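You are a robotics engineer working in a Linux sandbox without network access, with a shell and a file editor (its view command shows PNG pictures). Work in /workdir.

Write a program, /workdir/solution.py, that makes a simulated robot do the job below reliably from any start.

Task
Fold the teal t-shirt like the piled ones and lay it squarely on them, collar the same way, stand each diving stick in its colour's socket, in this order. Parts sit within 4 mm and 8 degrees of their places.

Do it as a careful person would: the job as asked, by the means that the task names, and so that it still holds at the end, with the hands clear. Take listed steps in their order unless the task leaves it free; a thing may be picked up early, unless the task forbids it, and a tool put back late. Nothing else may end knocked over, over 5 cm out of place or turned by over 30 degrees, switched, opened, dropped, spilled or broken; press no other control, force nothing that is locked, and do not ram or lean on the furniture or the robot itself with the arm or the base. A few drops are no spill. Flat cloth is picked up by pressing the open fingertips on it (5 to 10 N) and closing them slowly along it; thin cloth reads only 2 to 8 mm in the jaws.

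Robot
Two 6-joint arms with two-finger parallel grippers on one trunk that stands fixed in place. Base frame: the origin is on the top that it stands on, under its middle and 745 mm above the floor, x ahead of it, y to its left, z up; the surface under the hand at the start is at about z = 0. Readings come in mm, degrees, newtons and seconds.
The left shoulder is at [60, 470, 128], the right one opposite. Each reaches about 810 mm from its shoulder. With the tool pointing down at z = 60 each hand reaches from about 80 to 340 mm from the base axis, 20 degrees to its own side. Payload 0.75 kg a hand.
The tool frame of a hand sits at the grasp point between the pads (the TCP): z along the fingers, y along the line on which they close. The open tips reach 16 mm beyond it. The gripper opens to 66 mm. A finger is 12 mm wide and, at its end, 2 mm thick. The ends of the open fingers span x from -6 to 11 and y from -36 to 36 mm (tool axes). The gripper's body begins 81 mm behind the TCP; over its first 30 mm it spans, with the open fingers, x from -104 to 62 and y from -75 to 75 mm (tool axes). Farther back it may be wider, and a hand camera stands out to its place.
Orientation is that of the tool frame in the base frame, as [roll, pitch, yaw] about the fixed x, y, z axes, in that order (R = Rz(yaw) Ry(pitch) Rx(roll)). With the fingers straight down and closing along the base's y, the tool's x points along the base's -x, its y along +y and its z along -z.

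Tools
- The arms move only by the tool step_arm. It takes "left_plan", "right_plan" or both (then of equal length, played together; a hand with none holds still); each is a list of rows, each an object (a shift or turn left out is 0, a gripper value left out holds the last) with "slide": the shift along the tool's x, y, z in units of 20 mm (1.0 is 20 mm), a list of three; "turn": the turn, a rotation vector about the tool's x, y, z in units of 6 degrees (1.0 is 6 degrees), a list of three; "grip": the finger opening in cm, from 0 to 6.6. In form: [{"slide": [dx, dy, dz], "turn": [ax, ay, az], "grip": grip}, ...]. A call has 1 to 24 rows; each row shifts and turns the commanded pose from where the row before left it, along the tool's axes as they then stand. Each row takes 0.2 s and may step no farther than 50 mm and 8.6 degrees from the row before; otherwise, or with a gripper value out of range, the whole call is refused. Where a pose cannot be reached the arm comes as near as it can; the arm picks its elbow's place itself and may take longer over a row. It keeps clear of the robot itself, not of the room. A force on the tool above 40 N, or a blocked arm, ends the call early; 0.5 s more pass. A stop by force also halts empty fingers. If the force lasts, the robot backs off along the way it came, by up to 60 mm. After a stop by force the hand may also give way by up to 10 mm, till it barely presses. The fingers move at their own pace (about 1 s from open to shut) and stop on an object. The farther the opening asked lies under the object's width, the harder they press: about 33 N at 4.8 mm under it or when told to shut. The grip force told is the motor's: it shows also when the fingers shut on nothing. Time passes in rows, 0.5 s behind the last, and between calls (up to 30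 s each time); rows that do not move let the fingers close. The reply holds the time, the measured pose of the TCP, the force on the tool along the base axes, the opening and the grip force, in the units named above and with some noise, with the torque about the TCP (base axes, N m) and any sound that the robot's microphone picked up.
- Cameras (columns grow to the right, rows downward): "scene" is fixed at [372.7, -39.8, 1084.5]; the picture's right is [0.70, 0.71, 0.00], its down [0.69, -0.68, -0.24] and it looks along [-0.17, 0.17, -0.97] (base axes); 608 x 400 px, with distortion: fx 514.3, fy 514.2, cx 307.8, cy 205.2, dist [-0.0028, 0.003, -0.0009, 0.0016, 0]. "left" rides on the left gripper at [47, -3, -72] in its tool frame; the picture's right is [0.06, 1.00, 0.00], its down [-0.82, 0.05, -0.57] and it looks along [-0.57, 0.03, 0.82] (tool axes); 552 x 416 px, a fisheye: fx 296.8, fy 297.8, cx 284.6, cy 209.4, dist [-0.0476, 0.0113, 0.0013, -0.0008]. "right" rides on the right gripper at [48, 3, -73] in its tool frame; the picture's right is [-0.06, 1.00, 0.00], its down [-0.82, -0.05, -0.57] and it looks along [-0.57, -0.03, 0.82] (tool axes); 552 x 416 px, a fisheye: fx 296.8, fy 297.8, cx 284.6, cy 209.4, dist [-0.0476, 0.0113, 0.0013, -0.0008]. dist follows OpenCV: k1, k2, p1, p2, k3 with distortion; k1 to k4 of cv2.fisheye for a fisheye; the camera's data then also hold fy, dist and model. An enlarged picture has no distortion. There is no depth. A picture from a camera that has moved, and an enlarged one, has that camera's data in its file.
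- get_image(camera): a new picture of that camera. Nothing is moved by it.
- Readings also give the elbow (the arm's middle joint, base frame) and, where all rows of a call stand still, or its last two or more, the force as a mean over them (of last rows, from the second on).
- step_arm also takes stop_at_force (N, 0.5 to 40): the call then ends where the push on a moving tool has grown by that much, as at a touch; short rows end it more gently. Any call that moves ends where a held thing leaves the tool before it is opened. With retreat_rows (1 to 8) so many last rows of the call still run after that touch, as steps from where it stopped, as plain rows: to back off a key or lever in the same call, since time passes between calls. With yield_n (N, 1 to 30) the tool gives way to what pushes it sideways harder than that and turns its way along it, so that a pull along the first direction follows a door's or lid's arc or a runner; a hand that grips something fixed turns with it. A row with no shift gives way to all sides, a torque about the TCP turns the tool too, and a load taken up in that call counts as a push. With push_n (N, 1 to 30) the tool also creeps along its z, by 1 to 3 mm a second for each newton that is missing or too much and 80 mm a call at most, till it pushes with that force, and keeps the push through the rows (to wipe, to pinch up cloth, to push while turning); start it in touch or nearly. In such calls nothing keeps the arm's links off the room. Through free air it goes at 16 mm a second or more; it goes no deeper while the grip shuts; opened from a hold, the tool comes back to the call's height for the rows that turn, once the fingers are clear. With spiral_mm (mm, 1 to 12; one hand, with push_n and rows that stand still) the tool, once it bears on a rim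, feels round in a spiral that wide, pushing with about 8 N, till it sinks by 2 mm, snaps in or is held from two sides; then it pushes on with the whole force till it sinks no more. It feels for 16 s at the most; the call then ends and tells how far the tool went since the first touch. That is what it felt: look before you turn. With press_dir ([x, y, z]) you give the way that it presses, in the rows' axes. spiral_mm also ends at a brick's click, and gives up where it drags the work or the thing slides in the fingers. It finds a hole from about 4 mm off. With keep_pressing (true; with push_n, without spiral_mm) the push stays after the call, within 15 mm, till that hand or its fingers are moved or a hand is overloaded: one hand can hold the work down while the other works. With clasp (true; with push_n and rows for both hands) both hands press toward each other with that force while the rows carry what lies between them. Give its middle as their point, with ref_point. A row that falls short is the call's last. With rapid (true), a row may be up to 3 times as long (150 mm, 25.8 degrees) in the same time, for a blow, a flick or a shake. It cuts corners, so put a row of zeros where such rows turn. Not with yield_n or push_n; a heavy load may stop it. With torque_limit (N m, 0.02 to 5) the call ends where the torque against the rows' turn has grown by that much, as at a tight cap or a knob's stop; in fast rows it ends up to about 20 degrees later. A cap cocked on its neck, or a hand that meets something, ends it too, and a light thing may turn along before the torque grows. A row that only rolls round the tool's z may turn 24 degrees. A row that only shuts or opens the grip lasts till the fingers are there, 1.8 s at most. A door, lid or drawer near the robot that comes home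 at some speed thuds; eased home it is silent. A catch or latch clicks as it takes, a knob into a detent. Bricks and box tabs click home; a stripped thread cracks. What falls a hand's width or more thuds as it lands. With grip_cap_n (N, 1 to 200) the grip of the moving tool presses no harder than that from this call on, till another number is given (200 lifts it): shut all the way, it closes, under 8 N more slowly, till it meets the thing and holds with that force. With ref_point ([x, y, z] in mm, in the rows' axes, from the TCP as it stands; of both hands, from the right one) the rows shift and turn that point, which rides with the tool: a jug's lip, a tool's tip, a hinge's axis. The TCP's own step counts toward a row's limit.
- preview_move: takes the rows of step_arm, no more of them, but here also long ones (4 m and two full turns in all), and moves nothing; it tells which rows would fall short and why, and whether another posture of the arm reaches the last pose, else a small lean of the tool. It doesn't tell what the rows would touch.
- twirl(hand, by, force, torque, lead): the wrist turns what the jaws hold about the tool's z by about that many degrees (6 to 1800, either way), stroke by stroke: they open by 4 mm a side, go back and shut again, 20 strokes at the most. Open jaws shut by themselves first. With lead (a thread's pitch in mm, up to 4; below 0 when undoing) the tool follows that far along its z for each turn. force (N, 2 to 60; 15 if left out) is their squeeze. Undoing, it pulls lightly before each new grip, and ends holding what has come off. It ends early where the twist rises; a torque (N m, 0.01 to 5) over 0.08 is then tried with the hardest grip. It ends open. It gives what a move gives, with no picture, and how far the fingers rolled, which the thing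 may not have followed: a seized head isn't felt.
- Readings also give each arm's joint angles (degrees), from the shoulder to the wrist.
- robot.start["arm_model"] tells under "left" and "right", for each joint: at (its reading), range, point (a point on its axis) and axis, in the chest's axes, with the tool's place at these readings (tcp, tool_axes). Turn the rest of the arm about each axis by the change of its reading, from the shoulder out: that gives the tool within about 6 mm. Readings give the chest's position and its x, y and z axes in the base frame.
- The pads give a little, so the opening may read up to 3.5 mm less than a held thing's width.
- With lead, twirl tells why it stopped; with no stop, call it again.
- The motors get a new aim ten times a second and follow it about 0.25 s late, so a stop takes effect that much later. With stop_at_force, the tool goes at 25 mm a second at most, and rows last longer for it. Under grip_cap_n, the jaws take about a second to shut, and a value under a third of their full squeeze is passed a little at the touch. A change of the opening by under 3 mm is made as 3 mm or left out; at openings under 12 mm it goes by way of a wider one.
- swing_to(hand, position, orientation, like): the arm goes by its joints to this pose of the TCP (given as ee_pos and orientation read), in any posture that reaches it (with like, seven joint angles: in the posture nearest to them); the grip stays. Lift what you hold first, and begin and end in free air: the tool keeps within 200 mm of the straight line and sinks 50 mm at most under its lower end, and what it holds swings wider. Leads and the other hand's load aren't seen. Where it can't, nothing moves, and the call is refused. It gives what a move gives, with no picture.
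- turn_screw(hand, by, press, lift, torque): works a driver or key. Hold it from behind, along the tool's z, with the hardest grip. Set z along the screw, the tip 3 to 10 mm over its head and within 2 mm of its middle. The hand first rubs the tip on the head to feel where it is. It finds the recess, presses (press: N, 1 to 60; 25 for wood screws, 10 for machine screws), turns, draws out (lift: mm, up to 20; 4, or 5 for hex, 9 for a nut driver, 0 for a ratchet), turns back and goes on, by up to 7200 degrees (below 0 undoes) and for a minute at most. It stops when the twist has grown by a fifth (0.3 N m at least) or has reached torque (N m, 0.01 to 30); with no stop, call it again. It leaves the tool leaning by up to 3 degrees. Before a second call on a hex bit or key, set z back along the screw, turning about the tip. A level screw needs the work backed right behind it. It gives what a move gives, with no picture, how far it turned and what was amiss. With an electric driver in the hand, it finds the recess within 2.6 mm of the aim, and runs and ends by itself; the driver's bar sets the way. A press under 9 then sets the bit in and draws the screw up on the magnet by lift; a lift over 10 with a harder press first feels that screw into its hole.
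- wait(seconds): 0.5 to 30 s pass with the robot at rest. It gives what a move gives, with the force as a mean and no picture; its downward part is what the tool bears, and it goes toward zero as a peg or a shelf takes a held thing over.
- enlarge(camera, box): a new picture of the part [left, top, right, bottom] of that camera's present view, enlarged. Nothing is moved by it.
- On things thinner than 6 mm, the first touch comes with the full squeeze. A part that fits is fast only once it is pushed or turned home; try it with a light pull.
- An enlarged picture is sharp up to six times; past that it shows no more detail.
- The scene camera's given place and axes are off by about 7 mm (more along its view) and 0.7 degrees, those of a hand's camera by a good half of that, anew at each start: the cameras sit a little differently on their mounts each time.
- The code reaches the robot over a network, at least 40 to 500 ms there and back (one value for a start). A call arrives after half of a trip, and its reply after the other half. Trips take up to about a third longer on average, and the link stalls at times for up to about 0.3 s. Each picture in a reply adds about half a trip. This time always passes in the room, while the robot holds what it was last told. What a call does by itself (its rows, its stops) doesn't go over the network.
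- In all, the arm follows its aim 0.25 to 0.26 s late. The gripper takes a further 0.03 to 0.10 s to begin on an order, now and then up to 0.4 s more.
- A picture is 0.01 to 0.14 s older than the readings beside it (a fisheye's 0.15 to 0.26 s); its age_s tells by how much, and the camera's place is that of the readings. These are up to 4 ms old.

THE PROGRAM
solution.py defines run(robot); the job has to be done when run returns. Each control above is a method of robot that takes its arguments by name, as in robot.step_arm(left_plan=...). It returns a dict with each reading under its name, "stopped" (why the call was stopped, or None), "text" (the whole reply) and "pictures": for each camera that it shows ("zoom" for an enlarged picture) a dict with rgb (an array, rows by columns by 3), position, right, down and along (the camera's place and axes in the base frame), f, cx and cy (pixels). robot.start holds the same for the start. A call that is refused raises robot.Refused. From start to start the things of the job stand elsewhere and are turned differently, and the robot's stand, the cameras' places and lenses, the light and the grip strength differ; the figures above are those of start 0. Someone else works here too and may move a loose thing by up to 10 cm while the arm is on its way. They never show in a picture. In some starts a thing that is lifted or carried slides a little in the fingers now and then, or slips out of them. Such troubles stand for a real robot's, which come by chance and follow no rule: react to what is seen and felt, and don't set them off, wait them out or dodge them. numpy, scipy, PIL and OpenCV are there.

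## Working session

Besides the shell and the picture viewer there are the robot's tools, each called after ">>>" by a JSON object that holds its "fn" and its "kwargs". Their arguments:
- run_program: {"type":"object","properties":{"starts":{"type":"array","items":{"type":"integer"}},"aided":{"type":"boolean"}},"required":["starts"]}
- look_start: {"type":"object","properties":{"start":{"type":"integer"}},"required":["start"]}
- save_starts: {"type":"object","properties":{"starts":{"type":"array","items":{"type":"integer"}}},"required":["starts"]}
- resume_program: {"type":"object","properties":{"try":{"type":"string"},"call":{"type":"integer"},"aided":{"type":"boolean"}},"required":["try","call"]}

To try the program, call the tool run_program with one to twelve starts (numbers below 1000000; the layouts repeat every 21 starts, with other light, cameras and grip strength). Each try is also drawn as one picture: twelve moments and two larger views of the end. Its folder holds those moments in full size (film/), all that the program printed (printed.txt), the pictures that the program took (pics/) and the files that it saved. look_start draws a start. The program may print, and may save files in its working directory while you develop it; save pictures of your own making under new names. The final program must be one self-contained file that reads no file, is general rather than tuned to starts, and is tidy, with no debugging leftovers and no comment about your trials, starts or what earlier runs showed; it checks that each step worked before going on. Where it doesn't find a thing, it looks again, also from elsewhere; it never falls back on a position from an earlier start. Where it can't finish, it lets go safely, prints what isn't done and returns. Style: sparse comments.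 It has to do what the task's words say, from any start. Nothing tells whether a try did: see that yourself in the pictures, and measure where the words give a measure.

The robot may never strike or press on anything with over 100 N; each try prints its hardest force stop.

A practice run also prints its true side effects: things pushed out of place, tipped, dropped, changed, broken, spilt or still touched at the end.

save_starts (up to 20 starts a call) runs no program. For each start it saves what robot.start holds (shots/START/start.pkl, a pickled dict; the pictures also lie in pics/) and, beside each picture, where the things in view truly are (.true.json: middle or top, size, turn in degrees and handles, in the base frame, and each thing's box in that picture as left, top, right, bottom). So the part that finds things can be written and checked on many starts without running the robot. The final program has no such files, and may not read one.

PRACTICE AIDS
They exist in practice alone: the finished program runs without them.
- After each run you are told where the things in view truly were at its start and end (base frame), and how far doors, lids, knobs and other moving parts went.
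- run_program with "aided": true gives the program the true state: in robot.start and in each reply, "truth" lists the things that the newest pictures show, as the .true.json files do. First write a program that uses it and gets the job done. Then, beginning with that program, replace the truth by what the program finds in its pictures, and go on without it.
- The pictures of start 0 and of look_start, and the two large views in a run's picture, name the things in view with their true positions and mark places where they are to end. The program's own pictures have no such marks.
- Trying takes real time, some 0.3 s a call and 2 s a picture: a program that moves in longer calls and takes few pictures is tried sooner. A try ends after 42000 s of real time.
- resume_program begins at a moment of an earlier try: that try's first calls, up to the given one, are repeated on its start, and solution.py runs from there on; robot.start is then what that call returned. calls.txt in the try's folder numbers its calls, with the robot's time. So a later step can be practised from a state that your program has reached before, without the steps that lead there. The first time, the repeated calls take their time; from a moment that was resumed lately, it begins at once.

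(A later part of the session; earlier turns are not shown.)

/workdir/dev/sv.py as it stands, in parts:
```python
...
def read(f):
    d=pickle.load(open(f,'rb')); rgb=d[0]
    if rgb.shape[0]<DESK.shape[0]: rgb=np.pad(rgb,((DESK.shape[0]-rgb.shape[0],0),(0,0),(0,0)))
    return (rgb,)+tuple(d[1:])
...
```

>>> {"fn": "run_program", "kwargs": {"starts": [357,358,359,360,361,362,363,364,365,366,367,368], "aided": false}}

```text
start 357: the program ran to its end; ended at 627 s after 353 calls; force stops 0; side effects: none; picture: runs/032_start357/film.png
truly, at the start (base frame, mm): teal t-shirt middle [369.0, -128.0, 26.0], its own corners (two of the hem, then the upper outer ends) [[351.0, -121.0, 1.0], [385.0, -179.0, 1.0], [407.0, -215.0, 5.0], [302.0, -55.0, 1.0]], the middle of its top edge [370.0, -243.0, 1.0], 24% lying open; red diving stick middle [469.0, 410.0, 8.0], turned -30.0 degrees; yellow diving stick middle [521.0, 219.0, 8.0], turned 127.0 degrees; green diving stick middle [369.0, 235.0, 8.0], turned -38.0 degrees; blue diving stick middle [520.0, 443.0, 8.0], turned 0.0 degrees; pink diving stick middle [411.0, 403.0, 8.0], turned 88.0 degrees; purple diving stick middle [445.0, 158.0, 8.0], turned 153.0 degrees; diving stick stand middle [295.0, 435.0, 18.0], turned -180.0 degrees; folded white t-shirt middle [172.0, 189.0, 31.0], turned 79.0 degrees; folded orange t-shirt middle [175.0, 201.0, 10.0], turned 76.0 degrees
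truly, at the end (base frame, mm): teal t-shirt middle [189.0, 179.0, 57.0], its own corners (two of the hem, then the upper outer ends) [[127.0, 106.0, 64.0], [116.0, 224.0, 53.0], [158.0, 130.0, 68.0], [128.0, 169.0, 67.0]], the middle of its top edge [70.0, 218.0, 43.0], 27% lying open; red diving stick middle [344.0, 459.0, 66.0], turned -109.0 degrees; yellow diving stick middle [296.0, 459.0, 66.0], turned -99.0 degrees; green diving stick middle [245.0, 459.0, 66.0], turned -90.0 degrees; blue diving stick middle [346.0, 410.0, 66.0], turned -119.0 degrees; pink diving stick middle [296.0, 409.0, 66.0], turned -130.0 degrees; purple diving stick middle [246.0, 408.0, 66.0], turned -130.0 degrees; diving stick stand middle [295.0, 434.0, 18.0], turned -180.0 degrees
The t-shirt measures 236 x 195 mm, its edges lie +1 to +8 mm from the pile's, and its worst flaw is 93% of the limit.

start 358: the program ran to its end; ended at 539 s after 318 calls; force stops 0; side effects: none; picture: runs/032_start358/film.png
truly, at the start (base frame, mm): teal t-shirt middle [274.0, -259.0, 26.0], its own corners (two of the hem, then the upper outer ends) [[256.0, -263.0, 1.0], [316.0, -293.0, 1.0], [354.0, -312.0, 5.0], [179.0, -234.0, 1.0]], the middle of its top edge [337.0, -356.0, 1.0], 24% lying open; red diving stick middle [468.0, 310.0, 8.0], turned -30.0 degrees; yellow diving stick middle [526.0, 62.0, 8.0], turned 125.0 degrees; green diving stick middle [382.0, 171.0, 8.0], turned -25.0 degrees; blue diving stick middle [532.0, 211.0, 8.0], turned 6.0 degrees; pink diving stick middle [409.0, 329.0, 8.0], turned 38.0 degrees; purple diving stick middle [465.0, 144.0, 8.0], turned 148.0 degrees; folded white t-shirt middle [210.0, 43.0, 31.0], turned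 94.0 degrees; folded orange t-shirt middle [208.0, 49.0, 10.0], turned 92.0 degrees; diving stick stand middle [295.0, 335.0, 18.0], turned -180.0 degrees
truly, at the end (base frame, mm): teal t-shirt middle [230.0, 42.0, 58.0], its own corners (two of the hem, then the upper outer ends) [[172.0, -23.0, 48.0], [144.0, 131.0, 43.0], [175.0, 34.0, 65.0], [175.0, 35.0, 56.0]], the middle of its top edge [102.0, 31.0, 43.0], 30% lying open; red diving stick middle [346.0, 359.0, 66.0], turned -133.0 degrees; yellow diving stick middle [296.0, 359.0, 66.0], turned -139.0 degrees; green diving stick middle [245.0, 360.0, 66.0], turned -109.0 degrees; blue diving stick middle [346.0, 309.0, 66.0], turned -130.0 degrees; pink diving stick middle [296.0, 310.0, 66.0], turned -147.0 degrees; purple diving stick middle [245.0, 310.0, 66.0], turned -120.0 degrees; diving stick stand middle [295.0, 335.0, 18.0], turned 180.0 degrees
The t-shirt measures 240 x 212 mm, its edges lie +6 to +14 mm from the pile's, and its worst flaw is 150% of the limit.
Not done (t-shirt): the t-shirt does not lie neatly on the pile

start 359: the program ran to its end; ended at 898 s after 473 calls; force stops 0; side effects: none; picture: runs/032_start359/film.png
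truly, at the start (base frame, mm): teal t-shirt middle [340.0, -396.0, 26.0], its own corners (two of the hem, then the upper outer ends) [[322.0, -392.0, 1.0], [364.0, -444.0, 1.0], [392.0, -476.0, 5.0], [264.0, -334.0, 1.0]], the middle of its top edge [359.0, -510.0, 1.0], 24% lying open; red diving stick middle [468.0, 210.0, 8.0], turned -30.0 degrees; yellow diving stick middle [519.0, 25.0, 8.0], turned 142.0 degrees; green diving stick middle [407.0, 59.0, 8.0], turned -17.0 degrees; blue diving stick middle [512.0, 196.0, 8.0], turned 12.0 degrees; pink diving stick middle [411.0, 208.0, 8.0], turned 30.0 degrees; purple diving stick middle [469.0, 35.0, 8.0], turned 173.0 degrees; folded white t-shirt middle [228.0, -49.0, 31.0], turned 76.0 degrees; folded orange t-shirt middle [232.0, -40.0, 10.0], turned 74.0 degrees; diving stick stand middle [295.0, 235.0, 18.0], turned -180.0 degrees
truly, at the end (base frame, mm): teal t-shirt middle [242.0, -47.0, 60.0], its own corners (two of the hem, then the upper outer ends) [[201.0, -72.0, 43.0], [204.0, 20.0, 47.0], [203.0, -10.0, 59.0], [224.0, -28.0, 71.0]], the middle of its top edge [112.0, -50.0, 42.0], 29% lying open; red diving stick middle [345.0, 259.0, 66.0], turned -149.0 degrees; yellow diving stick middle [295.0, 259.0, 66.0], turned -139.0 degrees; green diving stick middle [245.0, 258.0, 66.0], turned -141.0 degrees; blue diving stick middle [345.0, 209.0, 66.0], turned -150.0 degrees; pink diving stick middle [295.0, 209.0, 66.0], turned -159.0 degrees; purple diving stick middle [245.0, 208.0, 66.0], turned -120.0 degrees
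The t-shirt measures 253 x 199 mm, its edges lie +5 to +17 mm from the pile's, and its worst flaw is 122% of the limit.
Not done (t-shirt): the t-shirt does not lie neatly on the pile

start 360: the program ran to its end; ended at 579 s after 340 calls; force stops 0; side effects: none; picture: runs/032_start360/film.png
truly, at the start (base frame, mm): teal t-shirt middle [328.0, -341.0, 26.0], its own corners (two of the hem, then the upper outer ends) [[309.0, -339.0, 1.0], [357.0, -386.0, 1.0], [387.0, -416.0, 5.0], [245.0, -287.0, 1.0]], the middle of its top edge [358.0, -452.0, 1.0], 24% lying open; red diving stick middle [411.0, 279.0, 8.0], turned -27.0 degrees; yellow diving stick middle [471.0, 65.0, 8.0], turned 140.0 degrees; green diving stick middle [375.0, 121.0, 8.0], turned -15.0 degrees; blue diving stick middle [468.0, 267.0, 8.0], turned 17.0 degrees; pink diving stick middle [369.0, 260.0, 8.0], turned 32.0 degrees; purple diving stick middle [383.0, -14.0, 8.0], turned -175.0 degrees; diving stick stand middle [245.0, 285.0, 18.0], turned -180.0 degrees; folded white t-shirt middle [212.0, 83.0, 31.0], turned 94.0 degrees; folded orange t-shirt middle [210.0, 89.0, 10.0], turned 92.0 degrees
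truly, at the end (base frame, mm): teal t-shirt middle [212.0, 79.0, 55.0], its own corners (two of the hem, then the upper outer ends) [[153.0, 46.0, 53.0], [134.0, 111.0, 48.0], [167.0, 36.0, 64.0], [137.0, 86.0, 52.0]], the middle of its top edge [91.0, 82.0, 28.0], 29% lying open; red diving stick middle [298.0, 306.0, 66.0], turned -150.0 degrees; yellow diving stick middle [246.0, 306.0, 66.0], turned -160.0 degrees; green diving stick middle [196.0, 307.0, 66.0], turned -151.0 degrees; blue diving stick middle [297.0, 257.0, 66.0], turned -160.0 degrees; pink diving stick middle [246.0, 256.0, 66.0], turned -160.0 degrees; purple diving stick middle [196.0, 257.0, 66.0], turned -120.0 degrees; diving stick stand middle [246.0, 282.0, 18.0], turned 180.0 degrees
The t-shirt measures 235 x 197 mm, its edges lie -4 to +19 mm from the pile's, and its worst flaw is 118% of the limit.

start 361: the program ran to its end; ended at 595 s after 337 calls; force stops 0; side effects: none; picture: runs/032_start361/film.png
truly, at the start (base frame, mm): teal t-shirt middle [342.0, -219.0, 26.0], its own corners (two of the hem, then the upper outer ends) [[323.0, -220.0, 1.0], [377.0, -260.0, 1.0], [411.0, -284.0, 5.0], [253.0, -177.0, 1.0]], the middle of its top edge [387.0, -325.0, 1.0], 24% lying open; red diving stick middle [456.0, 319.0, 8.0], turned -34.0 degrees; yellow diving stick middle [521.0, 144.0, 8.0], turned 132.0 degrees; green diving stick middle [407.0, 153.0, 8.0], turned -3.0 degrees; blue diving stick middle [511.0, 347.0, 8.0], turned -5.0 degrees; pink diving stick middle [403.0, 304.0, 8.0], turned 53.0 degrees; purple diving stick middle [466.0, 106.0, 8.0], turned 159.0 degrees; diving stick stand middle [295.0, 335.0, 18.0], turned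 -180.0 degrees; folded white t-shirt middle [203.0, 113.0, 31.0], turned 93.0 degrees; folded orange t-shirt middle [202.0, 120.0, 10.0], turned 91.0 degrees
truly, at the end (base frame, mm): teal t-shirt middle [231.0, 105.0, 58.0], its own corners (two of the hem, then the upper outer ends) [[150.0, 72.0, 50.0], [142.0, 162.0, 53.0], [204.0, 69.0, 66.0], [205.0, 106.0, 70.0]], the middle of its top edge [112.0, 99.0, 43.0], 25% lying open; red diving stick middle [346.0, 359.0, 66.0], turned -130.0 degrees; yellow diving stick middle [296.0, 359.0, 66.0], turned -139.0 degrees; green diving stick middle [245.0, 360.0, 66.0], turned -120.0 degrees; blue diving stick middle [347.0, 309.0, 66.0], turned -138.0 degrees; pink diving stick middle [295.0, 309.0, 66.0], turned -149.0 degrees; purple diving stick middle [246.0, 309.0, 66.0], turned -139.0 degrees; diving stick stand middle [295.0, 335.0, 18.0], turned 180.0 degrees
The t-shirt measures 224 x 173 mm, its edges lie -6 to +9 mm from the pile's, and its worst flaw is 86% of the limit.

start 362: the program ran to its end; ended at 559 s after 326 calls; force stops 0; side effects: none; picture: runs/032_start362/film.png
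truly, at the start (base frame, mm): teal t-shirt middle [271.0, -158.0, 26.0], its own corners (two of the hem, then the upper outer ends) [[252.0, -157.0, 1.0], [302.0, -201.0, 1.0], [335.0, -229.0, 5.0], [185.0, -109.0, 1.0]], the middle of its top edge [308.0, -267.0, 1.0], 24% lying open; red diving stick middle [460.0, 346.0, 8.0], turned -33.0 degrees; yellow diving stick middle [510.0, 197.0, 8.0], turned 117.0 degrees; green diving stick middle [400.0, 123.0, 8.0], turned 3.0 degrees; blue diving stick middle [518.0, 356.0, 8.0], turned 1.0 degrees; pink diving stick middle [411.0, 352.0, 8.0], turned 26.0 degrees; purple diving stick middle [470.0, 210.0, 8.0], turned 162.0 degrees; diving stick stand middle [295.0, 385.0, 18.0], turned -180.0 degrees; folded white t-shirt middle [214.0, 91.0, 31.0], turned 113.0 degrees; folded orange t-shirt middle [212.0, 100.0, 10.0], turned 111.0 degrees
truly, at the end (base frame, mm): teal t-shirt middle [223.0, 99.0, 56.0], its own corners (two of the hem, then the upper outer ends) [[161.0, 9.0, 51.0], [144.0, 92.0, 50.0], [192.0, 50.0, 59.0], [195.0, 130.0, 54.0]], the middle of its top edge [105.0, 64.0, 43.0], 28% lying open; red diving stick middle [346.0, 411.0, 66.0], turned -120.0 degrees; yellow diving stick middle [296.0, 410.0, 66.0], turned -117.0 degrees; green diving stick middle [246.0, 411.0, 66.0], turned -102.0 degrees; blue diving stick middle [346.0, 359.0, 66.0], turned -130.0 degrees; pink diving stick middle [296.0, 360.0, 66.0], turned -123.0 degrees; purple diving stick middle [246.0, 359.0, 66.0], turned -131.0 degrees; diving stick stand middle [295.0, 385.0, 18.0], turned -180.0 degrees
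The t-shirt measures 231 x 196 mm, its edges lie -4 to +10 mm from the pile's, and its worst flaw is 91% of the limit.

start 363: the program ran to its end; ended at 674 s after 368 calls; force stops 0; side effects: none; picture: runs/032_start363/film.png
truly, at the start (base frame, mm): teal t-shirt middle [335.0, -319.0, 26.0], its own corners (two of the hem, then the upper outer ends) [[317.0, -326.0, 1.0], [382.0, -344.0, 1.0], [423.0, -354.0, 5.0], [236.0, -312.0, 1.0]], the middle of its top edge [415.0, -401.0, 1.0], 24% lying open; red diving stick middle [471.0, 201.0, 8.0], turned -35.0 degrees; yellow diving stick middle [513.0, 23.0, 8.0], turned 112.0 degrees; green diving stick middle [427.0, 41.0, 8.0], turned -12.0 degrees; blue diving stick middle [520.0, 256.0, 8.0], turned 16.0 degrees; pink diving stick middle [405.0, 262.0, 8.0], turned 26.0 degrees; purple diving stick middle [470.0, 60.0, 8.0], turned 162.0 degrees; diving stick stand middle [295.0, 235.0, 18.0], turned -180.0 degrees; folded white t-shirt middle [226.0, 37.0, 31.0], turned 75.0 degrees; folded orange t-shirt middle [230.0, 46.0, 10.0], turned 72.0 degrees
truly, at the end (base frame, mm): teal t-shirt middle [245.0, 40.0, 55.0], its own corners (two of the hem, then the upper outer ends) [[127.0, 1.0, 51.0], [156.0, 116.0, 49.0], [187.0, 68.0, 55.0], [260.0, 91.0, 50.0]], the middle of its top edge [135.0, 62.0, 43.0], 27% lying open; red diving stick middle [344.0, 260.0, 66.0], turned -141.0 degrees; yellow diving stick middle [294.0, 260.0, 66.0], turned -140.0 degrees; green diving stick middle [244.0, 260.0, 66.0], turned -140.0 degrees; blue diving stick middle [343.0, 210.0, 66.0], turned -151.0 degrees; pink diving stick middle [293.0, 209.0, 66.0], turned -161.0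 degrees; purple diving stick middle [245.0, 210.0, 66.0], turned -121.0 degrees
The t-shirt measures 229 x 200 mm, its edges lie -5 to +18 mm from the pile's, and its worst flaw is 113% of the limit.

start 364: the program ran to its end; ended at 599 s after 366 calls; force stops 0; side effects: none; picture: runs/032_start364/film.png
truly, at the start (base frame, mm): teal t-shirt middle [315.0, -267.0, 26.0], its own corners (two of the hem, then the upper outer ends) [[296.0, -268.0, 1.0], [348.0, -309.0, 1.0], [382.0, -335.0, 5.0], [226.0, -223.0, 1.0]], the middle of its top edge [357.0, -374.0, 1.0], 24% lying open; red diving stick middle [456.0, 309.0, 8.0], turned -29.0 degrees; yellow diving stick middle [520.0, 110.0, 8.0], turned 113.0 degrees; green diving stick middle [419.0, 51.0, 8.0], turned -14.0 degrees; blue diving stick middle [504.0, 354.0, 8.0], turned 15.0 degrees; pink diving stick middle [403.0, 356.0, 8.0], turned 21.0 degrees; purple diving stick middle [466.0, 115.0, 8.0], turned 165.0 degrees; folded white t-shirt middle [243.0, 78.0, 31.0], turned 86.0 degrees; folded orange t-shirt middle [245.0, 91.0, 10.0], turned 83.0 degrees; diving stick stand middle [295.0, 335.0, 18.0], turned -180.0 degrees
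truly, at the end (base frame, mm): teal t-shirt middle [260.0, 78.0, 57.0], its own corners (two of the hem, then the upper outer ends) [[176.0, 64.0, 60.0], [169.0, 116.0, 47.0], [233.0, 76.0, 59.0], [232.0, 116.0, 58.0]], the middle of its top edge [145.0, 82.0, 43.0], 25% lying open; red diving stick middle [344.0, 361.0, 66.0], turned -70.0 degrees; yellow diving stick middle [294.0, 360.0, 66.0], turned -122.0 degrees; green diving stick middle [244.0, 360.0, 66.0], turned -146.0 degrees; blue diving stick middle [344.0, 309.0, 66.0], turned -113.0 degrees; pink diving stick middle [295.0, 311.0, 66.0], turned -142.0 degrees; purple diving stick middle [245.0, 310.0, 66.0], turned -120.0 degrees; diving stick stand middle [295.0, 335.0, 18.0], turned -180.0 degrees
The t-shirt measures 230 x 175 mm, its edges lie -7 to +4 mm from the pile's, and its worst flaw is 72% of the limit.

start 365: the program ran to its end; ended at 566 s after 340 calls; force stops 0; side effects: none; picture: runs/032_start365/film.png
truly, at the start (base frame, mm): teal t-shirt middle [312.0, -221.0, 26.0], its own corners (two of the hem, then the upper outer ends) [[293.0, -224.0, 1.0], [351.0, -258.0, 1.0], [387.0, -279.0, 5.0], [219.0, -188.0, 1.0]], the middle of its top edge [368.0, -322.0, 1.0], 24% lying open; red diving stick middle [469.0, 363.0, 8.0], turned -28.0 degrees; yellow diving stick middle [523.0, 161.0, 8.0], turned 132.0 degrees; green diving stick middle [418.0, 158.0, 8.0], turned 1.0 degrees; blue diving stick middle [511.0, 359.0, 8.0], turned 6.0 degrees; pink diving stick middle [400.0, 353.0, 8.0], turned 49.0 degrees; purple diving stick middle [471.0, 224.0, 8.0], turned 164.0 degrees; folded white t-shirt middle [237.0, 121.0, 31.0], turned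 93.0 degrees; folded orange t-shirt middle [236.0, 127.0, 10.0], turned 91.0 degrees; diving stick stand middle [295.0, 385.0, 18.0], turned -180.0 degrees
truly, at the end (base frame, mm): teal t-shirt middle [250.0, 116.0, 57.0], its own corners (two of the hem, then the upper outer ends) [[179.0, 51.0, 48.0], [156.0, 149.0, 52.0], [226.0, 81.0, 77.0], [202.0, 75.0, 76.0]], the middle of its top edge [133.0, 124.0, 43.0], 28% lying open; red diving stick middle [346.0, 410.0, 66.0], turned -120.0 degrees; yellow diving stick middle [295.0, 409.0, 66.0], turned -120.0 degrees; green diving stick middle [245.0, 410.0, 66.0], turned -110.0 degrees; blue diving stick middle [346.0, 359.0, 66.0], turned -130.0 degrees; pink diving stick middle [295.0, 359.0, 66.0], turned -120.0 degrees; purple diving stick middle [246.0, 359.0, 66.0], turned -130.0 degrees; diving stick stand middle [295.0, 385.0, 18.0], turned -180.0 degrees
The t-shirt measures 229 x 199 mm, its edges lie -3 to +14 mm from the pile's, and its worst flaw is 103% of the limit.

start 366: the program ran to its end; ended at 629 s after 402 calls; force stops 0; side effects: none; picture: runs/032_start366/film.png
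truly, at the start (base frame, mm): teal t-shirt middle [336.0, -294.0, 26.0], its own corners (two of the hem, then the upper outer ends) [[318.0, -291.0, 1.0], [361.0, -342.0, 1.0], [388.0, -374.0, 5.0], [259.0, -233.0, 1.0]], the middle of its top edge [356.0, -408.0, 1.0], 24% lying open; red diving stick middle [460.0, 200.0, 8.0], turned -34.0 degrees; yellow diving stick middle [527.0, 49.0, 8.0], turned 117.0 degrees; green diving stick middle [425.0, 51.0, 8.0], turned -8.0 degrees; blue diving stick middle [528.0, 219.0, 8.0], turned 10.0 degrees; pink diving stick middle [416.0, 249.0, 8.0], turned 54.0 degrees; purple diving stick middle [483.0, 38.0, 8.0], turned 161.0 degrees; diving stick stand middle [295.0, 235.0, 18.0], turned -180.0 degrees; folded white t-shirt middle [217.0, -27.0, 31.0], turned 82.0 degrees; folded orange t-shirt middle [220.0, -13.0, 10.0], turned 79.0 degrees
truly, at the end (base frame, mm): teal t-shirt middle [233.0, -25.0, 61.0], its own corners (two of the hem, then the upper outer ends) [[178.0, -65.0, 43.0], [162.0, 36.0, 45.0], [199.0, 56.0, 63.0], [201.0, -11.0, 52.0]], the middle of its top edge [106.0, -2.0, 43.0], 26% lying open; red diving stick middle [344.0, 261.0, 66.0], turned -140.0 degrees; yellow diving stick middle [293.0, 260.0, 66.0], turned -149.0 degrees; green diving stick middle [245.0, 260.0, 66.0], turned -140.0 degrees; blue diving stick middle [345.0, 210.0, 66.0], turned -149.0 degrees; pink diving stick middle [294.0, 210.0, 66.0], turned -160.0 degrees; purple diving stick middle [246.0, 211.0, 66.0], turned -159.0 degrees
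The t-shirt measures 229 x 184 mm, its edges lie -7 to +8 mm from the pile's, and its worst flaw is 99% of the limit.

start 367: the program ran to its end; ended at 523 s after 323 calls; force stops 0; side effects: swim tee is still touched; picture: runs/032_start367/film.png
truly, at the start (base frame, mm): teal t-shirt middle [311.0, -397.0, 26.0], its own corners (two of the hem, then the upper outer ends) [[293.0, -394.0, 1.0], [338.0, -443.0, 1.0], [367.0, -474.0, 5.0], [231.0, -339.0, 1.0]], the middle of its top edge [337.0, -509.0, 1.0], 24% lying open; red diving stick middle [469.0, 210.0, 8.0], turned -30.0 degrees; yellow diving stick middle [517.0, 15.0, 8.0], turned 115.0 degrees; green diving stick middle [421.0, 27.0, 8.0], turned -13.0 degrees; blue diving stick middle [516.0, 198.0, 8.0], turned 2.0 degrees; pink diving stick middle [414.0, 202.0, 8.0], turned 52.0 degrees; purple diving stick middle [470.0, 60.0, 8.0], turned 162.0 degrees; diving stick stand middle [295.0, 235.0, 18.0], turned -180.0 degrees; folded white t-shirt middle [240.0, -64.0, 31.0], turned 115.0 degrees; folded orange t-shirt middle [237.0, -54.0, 10.0], turned 112.0 degrees
truly, at the end (base frame, mm): teal t-shirt middle [276.0, -269.0, 10.0], its own corners (two of the hem, then the upper outer ends) [[109.0, -364.0, 2.0], [74.0, -265.0, 15.0], [360.0, -183.0, 10.0], [339.0, -213.0, 32.0]], the middle of its top edge [476.0, -260.0, 2.0], 47% lying open; red diving stick middle [346.0, 260.0, 66.0], turned -151.0 degrees; yellow diving stick middle [295.0, 259.0, 66.0], turned -150.0 degrees; green diving stick middle [246.0, 259.0, 66.0], turned -140.0 degrees; blue diving stick middle [346.0, 210.0, 66.0], turned -150.0 degrees; pink diving stick middle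 [296.0, 210.0, 66.0], turned -150.0 degrees; purple diving stick middle [246.0, 209.0, 66.0], turned -90.0 degrees
Not done (t-shirt): the t-shirt does not lie neatly on the pile

start 368: the program ran to its end; ended at 602 s after 364 calls; force stops 0; side effects: none; picture: runs/032_start368/film.png
truly, at the start (base frame, mm): teal t-shirt middle [376.0, -153.0, 26.0], its own corners (two of the hem, then the upper outer ends) [[357.0, -155.0, 1.0], [414.0, -190.0, 1.0], [450.0, -212.0, 5.0], [284.0, -119.0, 1.0]], the middle of its top edge [430.0, -255.0, 1.0], 24% lying open; red diving stick middle [459.0, 369.0, 8.0], turned -33.0 degrees; yellow diving stick middle [517.0, 159.0, 8.0], turned 133.0 degrees; green diving stick middle [427.0, 201.0, 8.0], turned -17.0 degrees; blue diving stick middle [507.0, 351.0, 8.0], turned -2.0 degrees; pink diving stick middle [419.0, 377.0, 8.0], turned 27.0 degrees; purple diving stick middle [470.0, 210.0, 8.0], turned 162.0 degrees; folded white t-shirt middle [240.0, 145.0, 31.0], turned 123.0 degrees; folded orange t-shirt middle [238.0, 156.0, 10.0], turned 121.0 degrees; diving stick stand middle [295.0, 385.0, 18.0], turned -180.0 degrees
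truly, at the end (base frame, mm): teal t-shirt middle [256.0, 157.0, 57.0], its own corners (two of the hem, then the upper outer ends) [[220.0, 77.0, 48.0], [165.0, 126.0, 51.0], [250.0, 144.0, 59.0], [215.0, 189.0, 51.0]], the middle of its top edge [159.0, 85.0, 43.0], 27% lying open; red diving stick middle [346.0, 411.0, 66.0], turned -121.0 degrees; yellow diving stick middle [296.0, 411.0, 66.0], turned -121.0 degrees; green diving stick middle [246.0, 411.0, 66.0], turned -110.0 degrees; blue diving stick middle [346.0, 361.0, 66.0], turned -131.0 degrees; pink diving stick middle [295.0, 360.0, 66.0], turned -112.0 degrees; purple diving stick middle [246.0, 360.0, 66.0], turned -121.0 degrees; diving stick stand middle [296.0, 386.0, 18.0], turned -180.0 degrees
The t-shirt measures 230 x 190 mm, its edges lie -4 to +7 mm from the pile's, and its worst flaw is 93% of the limit.
```

```bash
cd /workdir; sed -i 's/^TIME_ALLOWED, TIME_TO_FOLD = .*/TIME_ALLOWED, TIME_TO_FOLD = 33000.0, 4000.0/' solution.py dev/src/a_core.py; diff solution.py runs/032_start357/solution.py; python -c "import ast;ast.parse(open('solution.py').read());print('ok')"; grep -c "open(\|pickle\|#D\|#F" solution.py; python - <<'E'
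import cv2, numpy as np, glob
ims=[]
for s in range(357,369):
    im=cv2.imread(sorted(glob.glob(f'runs/032_start{s}/film/*.png'))[-1])
    hsv=cv2.cvtColor(im,cv2.COLOR_BGR2HSV)
    m=((abs(hsv[...,0].astype(int)-92)<12)&(hsv[...,1]>90)&(hsv[...,2]<200)).astype(np.uint8)
    n,l,st,c=cv2.connectedComponentsWithStats(m); k=1+st[1:,4].argmax(); x,y=c[k].astype(int)
    r=110 if s==367 else 85; p=cv2.copyMakeBorder(im,r,r,r,r,0)[y:y+2*r,x:x+2*r]
    p=cv2.resize(p,(380,380),interpolation=cv2.INTER_CUBIC); cv2.putText(p,str(s),(4,20),0,0.7,(0,255,255),2); ims.append(p)
cv2.imwrite('/tmp/m2.png',np.vstack([np.hstack(ims[i:i+4]) for i in range(0,12,4)]))
E
```

```text
18c18
< TIME_ALLOWED, TIME_TO_FOLD = 33000.0, 4000.0
---
> TIME_ALLOWED, TIME_TO_FOLD = 3100.0, 4000.0
ok
0
```

View /tmp/m2.png

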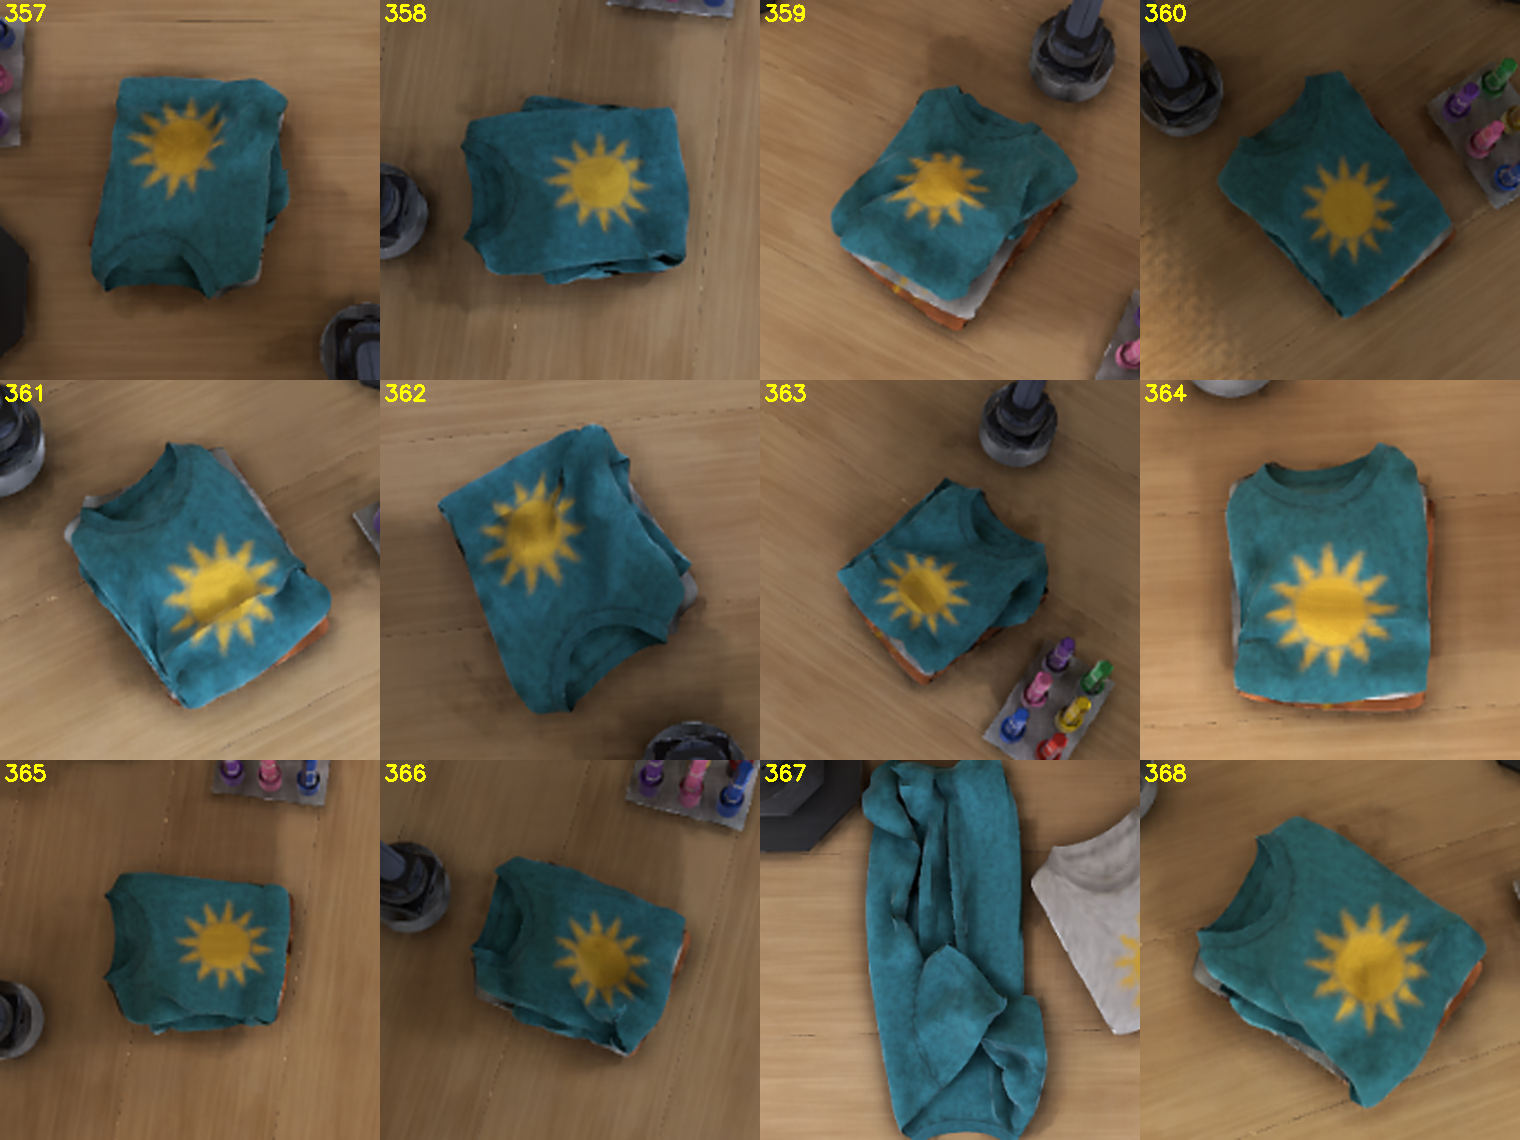

